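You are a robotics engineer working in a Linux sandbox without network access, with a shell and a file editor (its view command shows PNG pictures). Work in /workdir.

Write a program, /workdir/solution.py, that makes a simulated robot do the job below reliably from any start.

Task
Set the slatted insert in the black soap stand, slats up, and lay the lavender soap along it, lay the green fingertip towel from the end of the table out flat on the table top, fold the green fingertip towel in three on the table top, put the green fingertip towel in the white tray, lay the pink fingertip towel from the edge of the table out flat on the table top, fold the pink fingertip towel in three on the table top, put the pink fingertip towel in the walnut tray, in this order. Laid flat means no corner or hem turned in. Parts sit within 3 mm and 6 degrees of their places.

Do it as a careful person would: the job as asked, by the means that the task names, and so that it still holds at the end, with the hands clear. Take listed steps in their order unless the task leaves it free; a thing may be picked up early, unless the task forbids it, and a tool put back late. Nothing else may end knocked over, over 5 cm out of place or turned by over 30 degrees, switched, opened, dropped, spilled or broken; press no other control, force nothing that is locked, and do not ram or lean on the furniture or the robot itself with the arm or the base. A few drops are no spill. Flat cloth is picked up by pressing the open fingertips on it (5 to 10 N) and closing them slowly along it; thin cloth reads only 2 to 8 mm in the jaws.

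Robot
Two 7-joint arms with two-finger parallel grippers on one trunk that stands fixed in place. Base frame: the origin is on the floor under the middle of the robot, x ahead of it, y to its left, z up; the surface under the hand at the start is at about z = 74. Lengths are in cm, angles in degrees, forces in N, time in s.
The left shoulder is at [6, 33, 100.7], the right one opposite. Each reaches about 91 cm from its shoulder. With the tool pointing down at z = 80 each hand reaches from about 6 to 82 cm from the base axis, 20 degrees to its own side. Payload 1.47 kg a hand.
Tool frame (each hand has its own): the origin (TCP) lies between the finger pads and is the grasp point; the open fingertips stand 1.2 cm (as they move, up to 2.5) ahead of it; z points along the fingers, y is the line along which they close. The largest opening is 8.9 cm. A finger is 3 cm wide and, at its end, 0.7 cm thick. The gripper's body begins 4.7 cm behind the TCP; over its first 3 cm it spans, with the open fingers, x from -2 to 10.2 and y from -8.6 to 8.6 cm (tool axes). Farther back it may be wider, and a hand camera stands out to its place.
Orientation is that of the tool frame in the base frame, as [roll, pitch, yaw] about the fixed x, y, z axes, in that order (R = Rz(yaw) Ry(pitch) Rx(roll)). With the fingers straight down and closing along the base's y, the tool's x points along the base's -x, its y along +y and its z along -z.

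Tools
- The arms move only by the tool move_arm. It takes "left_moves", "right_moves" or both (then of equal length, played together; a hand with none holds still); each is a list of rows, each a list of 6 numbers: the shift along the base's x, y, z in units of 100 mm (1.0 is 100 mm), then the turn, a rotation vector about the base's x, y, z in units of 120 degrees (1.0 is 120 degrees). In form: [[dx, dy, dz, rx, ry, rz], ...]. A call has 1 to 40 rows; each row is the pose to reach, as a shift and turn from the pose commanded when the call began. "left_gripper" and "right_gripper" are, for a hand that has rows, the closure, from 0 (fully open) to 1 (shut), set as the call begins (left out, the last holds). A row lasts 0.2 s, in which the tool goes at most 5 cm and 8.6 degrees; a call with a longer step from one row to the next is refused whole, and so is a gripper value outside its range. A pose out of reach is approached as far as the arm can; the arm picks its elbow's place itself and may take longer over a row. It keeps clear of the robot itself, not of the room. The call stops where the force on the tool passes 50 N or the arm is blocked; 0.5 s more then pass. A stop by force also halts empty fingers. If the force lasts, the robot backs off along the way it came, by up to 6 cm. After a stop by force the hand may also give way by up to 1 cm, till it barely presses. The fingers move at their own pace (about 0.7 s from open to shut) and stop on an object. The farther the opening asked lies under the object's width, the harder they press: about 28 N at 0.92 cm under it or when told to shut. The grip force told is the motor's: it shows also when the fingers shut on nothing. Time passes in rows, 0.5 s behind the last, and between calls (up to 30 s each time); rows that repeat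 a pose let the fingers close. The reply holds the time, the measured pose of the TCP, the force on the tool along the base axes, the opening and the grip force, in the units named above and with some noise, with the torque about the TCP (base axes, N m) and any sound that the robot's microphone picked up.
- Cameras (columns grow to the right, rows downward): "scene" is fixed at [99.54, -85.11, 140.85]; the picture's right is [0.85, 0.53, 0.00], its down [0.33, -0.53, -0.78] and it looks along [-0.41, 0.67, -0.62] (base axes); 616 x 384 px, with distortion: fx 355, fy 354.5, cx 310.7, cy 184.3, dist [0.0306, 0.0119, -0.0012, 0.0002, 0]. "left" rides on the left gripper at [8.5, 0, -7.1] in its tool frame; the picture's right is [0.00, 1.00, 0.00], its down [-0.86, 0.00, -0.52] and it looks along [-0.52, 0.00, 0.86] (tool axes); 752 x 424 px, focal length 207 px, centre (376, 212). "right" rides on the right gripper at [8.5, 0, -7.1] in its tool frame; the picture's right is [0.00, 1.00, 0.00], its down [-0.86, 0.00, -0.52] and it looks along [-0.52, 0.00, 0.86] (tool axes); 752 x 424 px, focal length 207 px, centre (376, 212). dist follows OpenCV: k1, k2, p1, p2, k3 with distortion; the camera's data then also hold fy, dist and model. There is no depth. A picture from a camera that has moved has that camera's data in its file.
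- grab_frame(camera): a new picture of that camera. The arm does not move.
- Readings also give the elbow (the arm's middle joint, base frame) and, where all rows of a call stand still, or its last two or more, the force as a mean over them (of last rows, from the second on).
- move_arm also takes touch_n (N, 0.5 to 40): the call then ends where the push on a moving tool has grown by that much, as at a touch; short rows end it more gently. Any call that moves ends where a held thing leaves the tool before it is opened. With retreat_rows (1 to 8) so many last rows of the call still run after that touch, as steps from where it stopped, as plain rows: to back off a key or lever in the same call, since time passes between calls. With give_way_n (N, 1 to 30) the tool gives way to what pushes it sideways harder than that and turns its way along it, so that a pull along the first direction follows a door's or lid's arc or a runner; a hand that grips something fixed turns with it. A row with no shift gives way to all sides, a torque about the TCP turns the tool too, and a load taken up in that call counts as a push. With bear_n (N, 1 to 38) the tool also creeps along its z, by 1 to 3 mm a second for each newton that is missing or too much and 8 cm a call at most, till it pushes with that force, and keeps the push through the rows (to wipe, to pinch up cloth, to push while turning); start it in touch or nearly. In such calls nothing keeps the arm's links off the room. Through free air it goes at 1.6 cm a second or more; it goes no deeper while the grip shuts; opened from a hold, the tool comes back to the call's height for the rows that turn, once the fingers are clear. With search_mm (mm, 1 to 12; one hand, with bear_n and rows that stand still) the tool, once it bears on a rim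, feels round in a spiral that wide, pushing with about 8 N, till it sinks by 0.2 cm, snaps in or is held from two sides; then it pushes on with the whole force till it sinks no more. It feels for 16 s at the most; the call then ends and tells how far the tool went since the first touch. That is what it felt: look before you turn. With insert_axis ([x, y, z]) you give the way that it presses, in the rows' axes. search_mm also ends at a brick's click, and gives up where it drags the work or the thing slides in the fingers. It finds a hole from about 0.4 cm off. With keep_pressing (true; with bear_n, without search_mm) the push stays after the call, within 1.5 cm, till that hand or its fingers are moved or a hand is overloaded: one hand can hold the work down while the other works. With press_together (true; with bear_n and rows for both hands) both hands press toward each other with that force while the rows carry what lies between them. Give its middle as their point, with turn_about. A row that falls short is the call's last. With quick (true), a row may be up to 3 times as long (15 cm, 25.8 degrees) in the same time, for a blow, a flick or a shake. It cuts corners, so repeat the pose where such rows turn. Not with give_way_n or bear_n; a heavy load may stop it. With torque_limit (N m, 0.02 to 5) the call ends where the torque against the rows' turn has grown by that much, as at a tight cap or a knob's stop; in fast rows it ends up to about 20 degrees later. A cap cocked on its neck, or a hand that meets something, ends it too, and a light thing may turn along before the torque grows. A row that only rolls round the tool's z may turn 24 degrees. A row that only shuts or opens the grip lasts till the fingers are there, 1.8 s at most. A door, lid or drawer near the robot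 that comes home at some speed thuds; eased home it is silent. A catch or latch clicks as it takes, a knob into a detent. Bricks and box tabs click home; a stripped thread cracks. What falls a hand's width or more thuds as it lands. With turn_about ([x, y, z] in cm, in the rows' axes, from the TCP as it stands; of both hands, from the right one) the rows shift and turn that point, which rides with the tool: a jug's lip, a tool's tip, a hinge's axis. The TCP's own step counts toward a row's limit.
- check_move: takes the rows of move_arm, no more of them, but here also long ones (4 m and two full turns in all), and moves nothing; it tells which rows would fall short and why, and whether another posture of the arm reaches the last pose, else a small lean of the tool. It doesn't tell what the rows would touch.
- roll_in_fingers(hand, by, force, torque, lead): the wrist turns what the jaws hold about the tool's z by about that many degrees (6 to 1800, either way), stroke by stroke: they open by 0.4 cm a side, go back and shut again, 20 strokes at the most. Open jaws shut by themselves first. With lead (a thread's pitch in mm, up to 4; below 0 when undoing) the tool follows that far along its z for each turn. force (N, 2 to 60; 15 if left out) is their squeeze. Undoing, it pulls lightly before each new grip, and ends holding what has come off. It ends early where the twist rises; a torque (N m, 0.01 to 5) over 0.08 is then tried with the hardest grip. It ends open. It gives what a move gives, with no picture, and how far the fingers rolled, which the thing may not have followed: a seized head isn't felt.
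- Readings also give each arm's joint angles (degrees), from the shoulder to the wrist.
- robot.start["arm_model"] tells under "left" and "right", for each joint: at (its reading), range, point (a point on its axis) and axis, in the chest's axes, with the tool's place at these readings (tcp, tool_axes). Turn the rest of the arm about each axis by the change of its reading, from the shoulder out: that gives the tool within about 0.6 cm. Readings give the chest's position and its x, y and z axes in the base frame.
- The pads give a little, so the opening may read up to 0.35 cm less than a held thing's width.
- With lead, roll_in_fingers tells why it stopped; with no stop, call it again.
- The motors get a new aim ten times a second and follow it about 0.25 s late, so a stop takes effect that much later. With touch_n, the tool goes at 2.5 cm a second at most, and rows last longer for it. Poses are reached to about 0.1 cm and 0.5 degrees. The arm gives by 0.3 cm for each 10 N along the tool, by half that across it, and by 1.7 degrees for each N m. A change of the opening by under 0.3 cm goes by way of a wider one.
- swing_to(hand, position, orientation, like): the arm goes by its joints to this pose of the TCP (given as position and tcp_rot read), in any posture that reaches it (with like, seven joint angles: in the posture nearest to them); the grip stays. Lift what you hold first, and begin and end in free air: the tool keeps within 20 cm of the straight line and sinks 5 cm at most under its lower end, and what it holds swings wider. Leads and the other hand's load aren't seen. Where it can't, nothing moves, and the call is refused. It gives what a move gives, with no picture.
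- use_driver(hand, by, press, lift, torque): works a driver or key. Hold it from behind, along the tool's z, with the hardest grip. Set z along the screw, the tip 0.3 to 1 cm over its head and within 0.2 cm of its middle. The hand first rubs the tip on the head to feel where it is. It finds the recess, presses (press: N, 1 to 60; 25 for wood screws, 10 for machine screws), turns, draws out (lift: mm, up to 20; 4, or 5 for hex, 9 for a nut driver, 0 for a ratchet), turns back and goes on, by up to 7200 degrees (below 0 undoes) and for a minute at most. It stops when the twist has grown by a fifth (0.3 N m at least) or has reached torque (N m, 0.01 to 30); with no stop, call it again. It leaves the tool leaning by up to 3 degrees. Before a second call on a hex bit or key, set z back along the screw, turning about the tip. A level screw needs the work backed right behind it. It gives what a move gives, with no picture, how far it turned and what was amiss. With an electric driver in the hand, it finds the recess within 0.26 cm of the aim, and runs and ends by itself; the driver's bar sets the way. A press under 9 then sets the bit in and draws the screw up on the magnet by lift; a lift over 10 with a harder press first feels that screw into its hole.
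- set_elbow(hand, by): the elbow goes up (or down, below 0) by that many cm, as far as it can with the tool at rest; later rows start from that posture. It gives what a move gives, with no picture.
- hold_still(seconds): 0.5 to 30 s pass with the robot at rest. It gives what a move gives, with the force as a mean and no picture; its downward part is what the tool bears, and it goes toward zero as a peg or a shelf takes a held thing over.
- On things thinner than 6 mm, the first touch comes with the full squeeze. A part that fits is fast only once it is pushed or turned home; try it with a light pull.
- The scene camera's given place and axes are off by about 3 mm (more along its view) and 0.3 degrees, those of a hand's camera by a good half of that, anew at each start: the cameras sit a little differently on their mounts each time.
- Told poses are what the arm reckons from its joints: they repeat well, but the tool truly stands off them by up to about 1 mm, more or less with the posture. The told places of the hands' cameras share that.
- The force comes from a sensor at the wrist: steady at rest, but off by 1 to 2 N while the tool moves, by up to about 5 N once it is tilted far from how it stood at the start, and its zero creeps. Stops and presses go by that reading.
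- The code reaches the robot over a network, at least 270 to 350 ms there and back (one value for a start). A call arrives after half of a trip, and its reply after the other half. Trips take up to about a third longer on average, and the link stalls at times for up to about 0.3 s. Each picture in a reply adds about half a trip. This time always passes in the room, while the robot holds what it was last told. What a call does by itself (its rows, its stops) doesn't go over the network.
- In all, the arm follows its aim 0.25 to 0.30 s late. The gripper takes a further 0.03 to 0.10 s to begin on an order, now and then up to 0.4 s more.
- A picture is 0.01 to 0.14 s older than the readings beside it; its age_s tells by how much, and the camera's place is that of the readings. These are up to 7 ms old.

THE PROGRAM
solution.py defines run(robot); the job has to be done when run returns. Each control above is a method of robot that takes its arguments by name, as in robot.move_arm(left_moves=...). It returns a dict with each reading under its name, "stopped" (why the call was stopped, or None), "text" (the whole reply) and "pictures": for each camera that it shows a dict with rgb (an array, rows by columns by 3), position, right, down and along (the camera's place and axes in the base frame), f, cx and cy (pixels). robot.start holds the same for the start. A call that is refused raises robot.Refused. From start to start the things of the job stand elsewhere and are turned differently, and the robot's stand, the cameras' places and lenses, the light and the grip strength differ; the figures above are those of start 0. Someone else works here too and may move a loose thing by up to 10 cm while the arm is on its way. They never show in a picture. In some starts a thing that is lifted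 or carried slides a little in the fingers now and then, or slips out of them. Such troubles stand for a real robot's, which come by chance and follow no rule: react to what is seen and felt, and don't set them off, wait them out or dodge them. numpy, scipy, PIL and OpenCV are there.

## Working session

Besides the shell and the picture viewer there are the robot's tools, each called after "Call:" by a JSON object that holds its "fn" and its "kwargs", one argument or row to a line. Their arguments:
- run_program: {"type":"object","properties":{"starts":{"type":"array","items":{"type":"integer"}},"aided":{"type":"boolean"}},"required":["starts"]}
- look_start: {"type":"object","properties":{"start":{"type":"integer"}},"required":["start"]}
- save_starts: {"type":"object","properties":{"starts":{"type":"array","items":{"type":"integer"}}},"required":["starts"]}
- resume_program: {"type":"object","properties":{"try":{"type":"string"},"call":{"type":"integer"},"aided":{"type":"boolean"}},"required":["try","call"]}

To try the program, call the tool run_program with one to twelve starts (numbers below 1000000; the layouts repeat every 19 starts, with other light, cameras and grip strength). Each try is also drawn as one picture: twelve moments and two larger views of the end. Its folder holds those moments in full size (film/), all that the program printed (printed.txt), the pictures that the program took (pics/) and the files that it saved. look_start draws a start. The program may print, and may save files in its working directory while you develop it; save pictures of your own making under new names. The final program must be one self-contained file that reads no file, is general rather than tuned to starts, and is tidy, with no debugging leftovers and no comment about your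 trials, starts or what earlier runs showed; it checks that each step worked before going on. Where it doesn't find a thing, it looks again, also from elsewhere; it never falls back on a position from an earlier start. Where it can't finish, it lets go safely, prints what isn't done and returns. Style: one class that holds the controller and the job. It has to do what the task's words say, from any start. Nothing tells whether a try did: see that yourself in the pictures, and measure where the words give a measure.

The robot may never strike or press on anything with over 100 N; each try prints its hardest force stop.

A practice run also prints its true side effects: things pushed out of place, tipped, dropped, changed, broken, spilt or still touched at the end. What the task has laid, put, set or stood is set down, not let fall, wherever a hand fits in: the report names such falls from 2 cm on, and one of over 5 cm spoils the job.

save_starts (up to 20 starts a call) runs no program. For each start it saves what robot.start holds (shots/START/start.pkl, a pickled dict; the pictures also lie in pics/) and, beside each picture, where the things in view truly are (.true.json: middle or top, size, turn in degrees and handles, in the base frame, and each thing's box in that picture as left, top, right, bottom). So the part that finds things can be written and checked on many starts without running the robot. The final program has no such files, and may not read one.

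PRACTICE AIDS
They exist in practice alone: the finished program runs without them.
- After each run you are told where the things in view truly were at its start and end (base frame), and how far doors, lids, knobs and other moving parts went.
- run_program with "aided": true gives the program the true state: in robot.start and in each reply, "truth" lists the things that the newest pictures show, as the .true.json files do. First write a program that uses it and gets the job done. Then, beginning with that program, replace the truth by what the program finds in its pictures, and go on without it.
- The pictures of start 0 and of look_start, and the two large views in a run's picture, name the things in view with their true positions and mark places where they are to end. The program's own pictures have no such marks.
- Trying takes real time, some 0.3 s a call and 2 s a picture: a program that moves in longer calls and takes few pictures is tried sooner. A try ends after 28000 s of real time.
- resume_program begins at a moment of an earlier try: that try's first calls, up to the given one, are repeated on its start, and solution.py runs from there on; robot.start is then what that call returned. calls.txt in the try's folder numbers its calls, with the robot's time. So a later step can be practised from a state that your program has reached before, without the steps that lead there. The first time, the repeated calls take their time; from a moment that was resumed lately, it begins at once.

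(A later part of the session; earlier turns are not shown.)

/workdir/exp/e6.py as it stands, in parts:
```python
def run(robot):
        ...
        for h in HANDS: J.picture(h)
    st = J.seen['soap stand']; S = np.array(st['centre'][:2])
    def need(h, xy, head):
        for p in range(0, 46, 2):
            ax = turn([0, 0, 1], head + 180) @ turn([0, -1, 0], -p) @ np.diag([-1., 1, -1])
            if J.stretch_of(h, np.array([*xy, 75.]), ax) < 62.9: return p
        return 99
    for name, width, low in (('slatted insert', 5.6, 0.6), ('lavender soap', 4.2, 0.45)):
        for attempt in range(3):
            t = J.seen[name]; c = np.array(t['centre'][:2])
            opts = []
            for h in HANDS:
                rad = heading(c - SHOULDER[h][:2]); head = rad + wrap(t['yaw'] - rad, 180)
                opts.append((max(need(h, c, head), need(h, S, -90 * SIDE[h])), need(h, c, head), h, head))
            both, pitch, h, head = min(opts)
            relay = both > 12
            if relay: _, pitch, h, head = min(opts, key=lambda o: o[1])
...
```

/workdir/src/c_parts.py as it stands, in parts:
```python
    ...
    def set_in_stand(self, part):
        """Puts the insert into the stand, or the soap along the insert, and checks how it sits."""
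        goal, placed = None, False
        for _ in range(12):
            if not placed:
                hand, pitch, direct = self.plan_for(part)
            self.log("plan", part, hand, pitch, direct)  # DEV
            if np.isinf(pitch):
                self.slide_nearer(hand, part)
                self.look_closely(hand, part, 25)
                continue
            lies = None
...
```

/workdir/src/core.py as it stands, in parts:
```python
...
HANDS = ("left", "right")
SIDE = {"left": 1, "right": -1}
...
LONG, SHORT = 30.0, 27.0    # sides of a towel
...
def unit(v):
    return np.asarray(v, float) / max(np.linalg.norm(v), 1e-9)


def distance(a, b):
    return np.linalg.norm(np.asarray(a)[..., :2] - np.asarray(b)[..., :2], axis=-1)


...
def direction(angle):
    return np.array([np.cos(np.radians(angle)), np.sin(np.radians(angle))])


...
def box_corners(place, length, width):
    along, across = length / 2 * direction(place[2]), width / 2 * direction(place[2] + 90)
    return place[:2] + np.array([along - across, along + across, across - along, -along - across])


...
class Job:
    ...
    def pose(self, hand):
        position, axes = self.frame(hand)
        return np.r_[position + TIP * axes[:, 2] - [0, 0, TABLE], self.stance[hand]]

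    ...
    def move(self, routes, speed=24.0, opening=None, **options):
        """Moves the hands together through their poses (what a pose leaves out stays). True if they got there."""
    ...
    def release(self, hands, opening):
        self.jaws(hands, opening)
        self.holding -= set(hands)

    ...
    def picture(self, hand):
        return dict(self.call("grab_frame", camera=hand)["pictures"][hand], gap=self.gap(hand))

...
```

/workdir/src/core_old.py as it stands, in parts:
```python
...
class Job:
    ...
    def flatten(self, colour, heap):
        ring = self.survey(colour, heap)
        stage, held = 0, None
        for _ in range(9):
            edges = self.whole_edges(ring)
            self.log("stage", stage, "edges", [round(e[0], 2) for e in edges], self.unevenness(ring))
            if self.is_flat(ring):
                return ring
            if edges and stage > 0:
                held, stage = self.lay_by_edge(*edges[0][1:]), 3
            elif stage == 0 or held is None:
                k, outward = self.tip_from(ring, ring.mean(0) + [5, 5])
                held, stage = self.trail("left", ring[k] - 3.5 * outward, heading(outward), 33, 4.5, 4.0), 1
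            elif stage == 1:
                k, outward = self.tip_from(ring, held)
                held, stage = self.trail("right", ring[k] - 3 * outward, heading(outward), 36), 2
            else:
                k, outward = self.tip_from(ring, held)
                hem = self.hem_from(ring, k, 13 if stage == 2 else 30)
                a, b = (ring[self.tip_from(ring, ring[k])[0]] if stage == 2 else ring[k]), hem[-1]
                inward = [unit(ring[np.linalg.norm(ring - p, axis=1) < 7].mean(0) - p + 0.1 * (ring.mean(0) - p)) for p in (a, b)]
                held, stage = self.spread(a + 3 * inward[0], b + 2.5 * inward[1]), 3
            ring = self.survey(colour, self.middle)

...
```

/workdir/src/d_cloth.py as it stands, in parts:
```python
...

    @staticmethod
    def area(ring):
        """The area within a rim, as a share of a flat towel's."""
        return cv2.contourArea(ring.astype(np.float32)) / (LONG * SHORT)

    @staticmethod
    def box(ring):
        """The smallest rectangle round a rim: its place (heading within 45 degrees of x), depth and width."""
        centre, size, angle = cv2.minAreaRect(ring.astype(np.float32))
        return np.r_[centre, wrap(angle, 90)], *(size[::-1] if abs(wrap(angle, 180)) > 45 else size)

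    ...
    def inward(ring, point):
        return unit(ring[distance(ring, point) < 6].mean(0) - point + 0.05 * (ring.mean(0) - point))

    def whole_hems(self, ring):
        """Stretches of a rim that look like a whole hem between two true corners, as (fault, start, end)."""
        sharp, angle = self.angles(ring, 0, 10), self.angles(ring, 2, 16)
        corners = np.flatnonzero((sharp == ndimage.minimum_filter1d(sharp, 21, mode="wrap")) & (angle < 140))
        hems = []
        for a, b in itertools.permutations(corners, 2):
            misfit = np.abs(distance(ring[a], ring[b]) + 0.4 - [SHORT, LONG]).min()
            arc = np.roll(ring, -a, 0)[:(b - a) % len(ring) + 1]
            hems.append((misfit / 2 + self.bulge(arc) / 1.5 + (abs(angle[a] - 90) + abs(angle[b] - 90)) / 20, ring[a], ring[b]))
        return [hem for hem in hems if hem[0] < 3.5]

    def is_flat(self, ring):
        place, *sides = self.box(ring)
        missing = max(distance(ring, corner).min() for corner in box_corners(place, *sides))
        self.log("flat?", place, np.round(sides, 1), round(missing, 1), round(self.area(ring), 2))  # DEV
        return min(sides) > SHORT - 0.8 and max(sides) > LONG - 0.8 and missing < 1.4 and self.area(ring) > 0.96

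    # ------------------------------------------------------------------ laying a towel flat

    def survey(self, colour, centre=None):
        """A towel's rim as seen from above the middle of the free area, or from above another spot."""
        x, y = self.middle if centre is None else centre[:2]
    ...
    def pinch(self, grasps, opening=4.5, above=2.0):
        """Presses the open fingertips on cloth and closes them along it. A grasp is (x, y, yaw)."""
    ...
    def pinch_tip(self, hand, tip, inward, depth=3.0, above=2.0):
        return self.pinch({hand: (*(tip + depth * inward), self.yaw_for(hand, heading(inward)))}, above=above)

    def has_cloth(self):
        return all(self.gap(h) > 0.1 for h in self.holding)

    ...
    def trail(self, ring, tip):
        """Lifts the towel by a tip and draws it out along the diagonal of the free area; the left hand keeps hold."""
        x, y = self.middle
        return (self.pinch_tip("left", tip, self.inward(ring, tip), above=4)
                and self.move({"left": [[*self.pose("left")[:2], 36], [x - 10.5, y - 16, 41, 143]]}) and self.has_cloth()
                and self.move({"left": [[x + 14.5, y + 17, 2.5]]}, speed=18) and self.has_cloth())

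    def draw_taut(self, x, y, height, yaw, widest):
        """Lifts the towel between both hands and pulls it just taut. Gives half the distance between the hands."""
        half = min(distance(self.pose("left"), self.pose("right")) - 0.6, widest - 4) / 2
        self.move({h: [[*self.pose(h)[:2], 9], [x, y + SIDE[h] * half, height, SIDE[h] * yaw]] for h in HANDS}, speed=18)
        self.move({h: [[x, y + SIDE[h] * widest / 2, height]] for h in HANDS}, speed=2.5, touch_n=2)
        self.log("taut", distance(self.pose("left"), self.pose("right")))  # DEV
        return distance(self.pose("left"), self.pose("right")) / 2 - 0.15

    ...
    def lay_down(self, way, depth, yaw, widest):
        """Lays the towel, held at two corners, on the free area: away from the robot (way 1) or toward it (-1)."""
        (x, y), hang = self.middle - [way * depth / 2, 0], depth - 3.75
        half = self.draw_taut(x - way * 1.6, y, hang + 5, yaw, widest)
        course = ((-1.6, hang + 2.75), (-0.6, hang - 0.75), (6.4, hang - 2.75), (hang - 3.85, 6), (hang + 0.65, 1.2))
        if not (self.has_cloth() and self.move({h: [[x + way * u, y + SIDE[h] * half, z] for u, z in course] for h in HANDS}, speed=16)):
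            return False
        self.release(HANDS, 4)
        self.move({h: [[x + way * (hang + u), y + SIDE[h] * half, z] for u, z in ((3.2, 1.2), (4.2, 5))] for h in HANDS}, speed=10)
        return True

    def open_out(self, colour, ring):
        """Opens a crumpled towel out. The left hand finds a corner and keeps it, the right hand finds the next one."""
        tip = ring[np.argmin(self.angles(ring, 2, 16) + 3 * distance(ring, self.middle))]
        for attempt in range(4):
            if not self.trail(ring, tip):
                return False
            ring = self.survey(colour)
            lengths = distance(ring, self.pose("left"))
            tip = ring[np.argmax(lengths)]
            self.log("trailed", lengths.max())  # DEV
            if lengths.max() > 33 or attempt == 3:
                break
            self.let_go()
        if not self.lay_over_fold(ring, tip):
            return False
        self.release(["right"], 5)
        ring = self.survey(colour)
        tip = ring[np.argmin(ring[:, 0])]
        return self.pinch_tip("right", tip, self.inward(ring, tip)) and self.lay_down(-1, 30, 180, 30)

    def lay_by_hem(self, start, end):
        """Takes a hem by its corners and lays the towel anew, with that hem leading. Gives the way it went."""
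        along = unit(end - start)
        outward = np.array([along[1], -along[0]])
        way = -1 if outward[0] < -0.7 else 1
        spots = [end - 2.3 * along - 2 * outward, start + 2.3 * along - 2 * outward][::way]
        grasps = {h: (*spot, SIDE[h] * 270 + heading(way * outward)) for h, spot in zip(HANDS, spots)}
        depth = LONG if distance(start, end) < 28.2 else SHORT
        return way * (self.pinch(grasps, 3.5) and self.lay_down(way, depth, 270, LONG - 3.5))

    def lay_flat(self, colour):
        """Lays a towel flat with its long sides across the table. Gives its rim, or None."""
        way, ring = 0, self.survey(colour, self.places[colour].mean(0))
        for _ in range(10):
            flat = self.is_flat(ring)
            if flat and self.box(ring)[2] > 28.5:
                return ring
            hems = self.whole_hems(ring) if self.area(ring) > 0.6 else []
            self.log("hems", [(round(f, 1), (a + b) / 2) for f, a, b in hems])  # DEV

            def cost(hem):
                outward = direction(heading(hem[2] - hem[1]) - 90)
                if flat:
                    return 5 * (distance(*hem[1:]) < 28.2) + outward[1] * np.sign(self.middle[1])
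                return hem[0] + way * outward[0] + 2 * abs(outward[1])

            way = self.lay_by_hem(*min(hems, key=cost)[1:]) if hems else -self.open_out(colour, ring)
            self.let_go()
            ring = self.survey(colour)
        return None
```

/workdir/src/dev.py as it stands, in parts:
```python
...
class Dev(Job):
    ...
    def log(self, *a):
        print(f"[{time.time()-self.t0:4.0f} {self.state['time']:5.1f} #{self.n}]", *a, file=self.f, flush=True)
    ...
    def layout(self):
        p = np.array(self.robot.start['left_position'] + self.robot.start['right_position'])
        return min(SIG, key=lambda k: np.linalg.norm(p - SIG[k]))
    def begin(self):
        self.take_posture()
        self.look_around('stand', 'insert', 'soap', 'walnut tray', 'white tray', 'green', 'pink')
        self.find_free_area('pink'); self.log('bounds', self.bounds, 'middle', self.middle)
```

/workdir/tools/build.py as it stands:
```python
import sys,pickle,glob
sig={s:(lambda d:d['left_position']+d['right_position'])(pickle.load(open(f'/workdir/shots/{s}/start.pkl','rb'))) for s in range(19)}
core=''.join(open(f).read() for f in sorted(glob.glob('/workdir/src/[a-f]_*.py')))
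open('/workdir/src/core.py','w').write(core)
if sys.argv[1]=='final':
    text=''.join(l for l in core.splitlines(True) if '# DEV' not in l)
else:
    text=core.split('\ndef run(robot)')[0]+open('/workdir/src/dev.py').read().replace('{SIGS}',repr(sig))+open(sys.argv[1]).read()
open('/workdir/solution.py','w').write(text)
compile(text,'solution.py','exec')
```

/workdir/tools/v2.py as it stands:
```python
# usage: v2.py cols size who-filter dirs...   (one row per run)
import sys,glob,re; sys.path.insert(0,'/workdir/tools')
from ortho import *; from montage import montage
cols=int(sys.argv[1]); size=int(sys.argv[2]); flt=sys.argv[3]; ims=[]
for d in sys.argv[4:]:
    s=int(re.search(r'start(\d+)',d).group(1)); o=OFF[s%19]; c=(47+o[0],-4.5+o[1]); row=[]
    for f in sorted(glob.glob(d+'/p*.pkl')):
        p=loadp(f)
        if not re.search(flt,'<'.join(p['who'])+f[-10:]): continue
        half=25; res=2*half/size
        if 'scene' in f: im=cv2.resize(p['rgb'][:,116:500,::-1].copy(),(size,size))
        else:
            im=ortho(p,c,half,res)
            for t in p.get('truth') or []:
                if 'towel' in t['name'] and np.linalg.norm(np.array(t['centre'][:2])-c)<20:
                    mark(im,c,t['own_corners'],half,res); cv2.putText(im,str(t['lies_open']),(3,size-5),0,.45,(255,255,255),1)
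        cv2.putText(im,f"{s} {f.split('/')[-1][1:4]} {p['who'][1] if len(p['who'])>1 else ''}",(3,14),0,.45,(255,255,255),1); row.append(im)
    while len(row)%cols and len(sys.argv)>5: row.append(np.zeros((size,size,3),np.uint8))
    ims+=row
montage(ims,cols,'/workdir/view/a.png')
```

```bash
cd /workdir; python3 - <<'E'
s=open('src/d_cloth.py').read()
a=s.index('    def is_flat'); b=s.index('    # ------------------------------------------------------------------ laying')
s=s[:a]+'''    def is_flat(self, ring):
        """True if the rim has four straight sides of full length: no corner or hem is turned in."""
        corners = [np.argmin(distance(ring, corner)) for corner in box_corners(*self.box(ring))]
        sides = [self.arc(ring, a, b) for a, b in zip(corners, np.roll(corners, -1))]
        lengths, bulge = np.array([distance(s[0], s[-1]) for s in sides]), max(self.bulge(s) for s in sides)
        self.log("flat?", np.round(lengths, 1), round(bulge, 1), round(self.area(ring), 2))  # DEV
        whole = any(np.all(lengths > np.array(full) - 2) for full in ([LONG, SHORT] * 2, [SHORT, LONG] * 2))
        return whole and bulge < 0.85 and self.area(ring) > 0.935

'''+s[b:]
s=s.replace('''    @staticmethod
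    def bulge(arc):''','''    @staticmethod
    def arc(ring, first, last):
        return np.roll(ring, -first, 0)[:(last - first) % len(ring) + 1]

    @staticmethod
    def bulge(arc):''')
s=s.replace('''            arc = np.roll(ring, -a, 0)[:(b - a) % len(ring) + 1]
            hems.append((misfit / 2 + self.bulge(arc) / 1.5 + (abs(angle[a] - 90) + abs(angle[b] - 90)) / 20, ring[a], ring[b]))
''','''            skew = abs(angle[a] - 90) + abs(angle[b] - 90)
            hems.append((misfit / 2 + self.bulge(self.arc(ring, a, b)) / 1.5 + skew / 20, ring[a], ring[b]))
''')
s=s.replace('distance(ring[a], ring[b]) + 0.4 -','distance(ring[a], ring[b]) + 1 -')
a=s.index('        return (self.pinch_tip("left"'); b=s.index('    def draw_taut')
s=s[:a]+'''        course = [[x - 13.5 + 28 * share, y - 22 + 39 * share, z] for share, z in ((0, 40), (0.66, 25.5), (1, 8))]
        return (self.pinch_tip("left", tip, self.inward(ring, tip), above=4)
                and self.move({"left": [[*self.pose("left")[:2], 36], [*course[0], 143]]}) and self.has_cloth()
                and self.move({"left": course[1:]}, speed=18) and self.has_cloth())

'''+s[b:]
s=s.replace('if lengths.max() > 33 or attempt == 3:','if lengths.max() > 28 or attempt == 2:').replace('for attempt in range(4):','for attempt in range(3):')
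s=s.replace('''        half = min(distance(self.pose("left"), self.pose("right")) - 0.6, widest - 4) / 2
''','''        half = min(distance(self.pose("left"), self.pose("right")) - 0.6, widest - 4, narrowest) / 2
''').replace('def draw_taut(self, x, y, height, yaw, widest):','def draw_taut(self, x, y, height, yaw, widest, narrowest=99):')
s=s.replace('half = self.draw_taut(x - way * 1.6, y, hang + 5, yaw, widest)','half = self.draw_taut(x - way * 1.6, y, hang + 5, yaw, widest, 16 if yaw == 180 else 99)')
a=s.index('        course = ((-1.6'); b=s.index('    def open_out')
s=s[:a]+'''        course = [(-1.6, hang + 2.75), (-0.6, hang - 0.75), (6.4, hang - 2.75), (hang - 3.85, 6)]
        course += [(hang + 1.0, 3.0)] if self.variant == 1 else [(hang + 1.7, 3.5), (hang + 0.3, 1.2)]
        if not (self.has_cloth() and self.move({h: [[x + way * u, y + SIDE[h] * half, z] for u, z in course] for h in HANDS}, speed=16)):
            return False
        self.release(HANDS, 4.5)
        return True

'''+s[b:]
s=s.replace('self.lay_down(-1, 30, 180, 30)','self.lay_down(1, 30, 180, 30)').replace('else -self.open_out(colour, ring)','else int(self.open_out(colour, ring))')
s=s.replace('''        way = -1 if outward[0] < -0.7 else 1
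        spots = [end - 2.3 * along - 2 * outward, start + 2.3 * along - 2 * outward][::way]
''','''        way = 1 if outward[0] > 0 else -1
        inset = 1.2 if self.variant == 2 else 2
        spots = [end - 2.0 * along - inset * outward, start + 2.0 * along - inset * outward][::way]
''').replace('distance(start, end) < 28.2 else','distance(start, end) < 27.6 else')
a=s.index('            flat = self.is_flat(ring)'); b=s.index('            way = self.lay_by_hem')
s=s[:a]+'''            if self.is_flat(ring):
                self.extra -= 1  # DEV
                if self.extra < 0:  # DEV
                    return ring
            hems = [(fault + way * unit(b - a)[1], a, b) for fault, a, b in self.whole_hems(ring)
                    if self.area(ring) > 0.6 and abs(unit(b - a)[1]) > 0.7]
            self.variant = (self.variant + 1) % 3; self.tag = f"v{self.variant}" if hems else "rough"  # DEV
'''+s[b:]
s=s.replace('min(hems, key=cost)[1:]','min(hems, key=lambda hem: hem[0])[1:]').replace('for _ in range(10):','for _ in range(12):')
open('src/d_cloth.py','w').write(s)
E
cat > exp/e9.py <<'E'

class X(Dev):
    def pair(self, place, width, u, inset=2.0, closing=0):
        a = place[2]
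        return {h: (*(place[:2] + u * direction(a) + SIDE[h] * (width / 2 - inset) * direction(a + 90)), SIDE[h] * (270 - closing) + a) for h in HANDS}
    def along(self, a, course, speed=10):
        start = {h: self.pose(h)[:2] for h in HANDS}
        return self.move({h: [[*(start[h] + u * direction(a)), z] for u, z in course] for h in HANDS}, speed=speed)
    def fold_z(self, ring):
        place, D, W = self.box(ring); D = LONG if D > W else SHORT; w = D / 3; r = w - 1.75
        self.pinch(self.pair(place, W, w / 2), 3.5); self.picture('left')
        self.along(place[2], [(-r + r * np.cos(t), 0.6 + (r - 0.6) * np.sin(t)) for t in np.radians([30, 60, 90, 120, 150])] + [(-2 * r + 0.5, 1.6)])
        self.picture('left'); self.release(HANDS, 4.5)
    def fold_u(self, ring):
        place, D, W = self.box(ring); D = LONG if D > W else SHORT; w = D / 3; r = w - 1.75
        self.pinch(self.pair(place, W, w / 2), 3.5)
        self.along(place[2], [(-3, r), (-8, r + 2), (-8, r + 0.5), (-2, r - 2), (4, 2.5), (5, 1.5)]); self.release(HANDS, 4.5)
        ring = self.survey('green'); place, D2, W = self.box(ring); self.log('box', place, D2, W)
        self.pinch(self.pair(place, W, -D2 / 2 + w - 0.2), 3.5)
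        self.along(place[2], [(0.3 * r, 0.75 * r), (r, r + 1), (r + 1, r + 2), (r, r + 0.5), (0.6 * r, 0.9 * r), (0.15 * r, 0.5 * r), (0, 1.8)]); self.release(HANDS, 4.5)
    def fold_r(self, ring):
        place, D, W = self.box(ring); D = LONG if D > W else SHORT; w = D / 3; r = w - 1.5
        for way in (1, -1):
            place, D2, W = self.box(ring)
            self.pinch(self.pair(place, W, way * (D2 / 2 - 1.0), 4.0, 90), 3.5)
            self.along(place[2], [(way * (-r + r * np.cos(t)), 0.6 + (r - 0.8) * np.sin(t)) for t in np.radians([30, 60, 90, 120, 150])] + [(way * (-2 * r - 0.5), 2.2)])
            self.release(HANDS, 4.5)
            if way == 1: ring = self.survey('green')
    def carry(self, ring, how):
        place, D, W = self.box(ring); self.log('box', place, D, W); a = place[2]; tray = self.places['white tray']; t = tray[2]
        if how == 'M':
            self.pinch({'right': (*place[:2], -270 + a)}, 6, 3)
            self.move({'right': [[*place[:2], 22]]}, speed=12); self.picture('scene')
            self.move({'right': [[*tray[:2], 22, -180 + t]]}, speed=16); self.picture('scene')
            self.move({'right': [[*tray[:2], 1.8]]}, speed=7)
            self.release(['right'], 6)
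        else:
            self.pinch({'right': (*(place[:2] - (W / 2 - 2.5) * direction(a + 90)), -180 + a)}, 4, 3); h = W - 4.3
            self.move({'right': [[*(place[:2] - 4 * direction(a + 90)), 15], [*(place[:2] + 6 * direction(a + 90)), h + 7]]}, speed=14); self.picture('scene')
            at = lambda u, z: [*(tray[:2] + (W / 2 - u) * direction(t)), z + 0.6]
            self.move({'right': [[*at(0, h + 7), -270 + t]]}, speed=16); self.picture('scene')
            self.move({'right': [at(0, h + 1), at(6, h - 2.5), at(h - 3.5, 6), at(h + 1.7, 4), at(h + 0.3, 1.8)]}, speed=12)
            self.release(['right'], 4.5)
        self.survey('green', tray)

def run(robot):
    J = X(robot); J.begin(); k = J.layout(); J.variant = k; J.extra = 2
    print(J.set_in_stand('insert') and J.set_in_stand('soap'), round(J.state['time']))
    ring = J.lay_flat('green'); print(ring is not None, round(J.state['time']))
    if ring is None: return
    J.tag = 'fold' + 'ZUR'[k % 3]
    [J.fold_z, J.fold_u, J.fold_r][k % 3](ring)
    ring = J.survey('green'); J.tag = 'carry' + 'ME'[k // 3 % 2]
    J.carry(ring, 'ME'[k // 3 % 2])
E
python3 tools/build.py exp/e9.py; sed -i "s/{p\['who'\]\[1\] if len(p\['who'\])>1 else ''}/{p.get('tag') or p['who'][1]}/; s/c=(47+o\[0\],-4.5+o\[1\]); row=\[\]/c0=(47+o[0],-4.5+o[1]); row=[]/; s/        half=25; res=2\*half\/size/        half=22; res=2*half\/size; c=p['middle'] if abs(p['position'][1]-p['middle'][1])<22 else (p['position'][0]-5,p['position'][1])/" tools/v2.py; grep -n "half=" tools/v2.py
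```

```text
10:        half=22; res=2*half/size; c=p['middle'] if abs(p['position'][1]-p['middle'][1])<22 else (p['position'][0]-5,p['position'][1])
```

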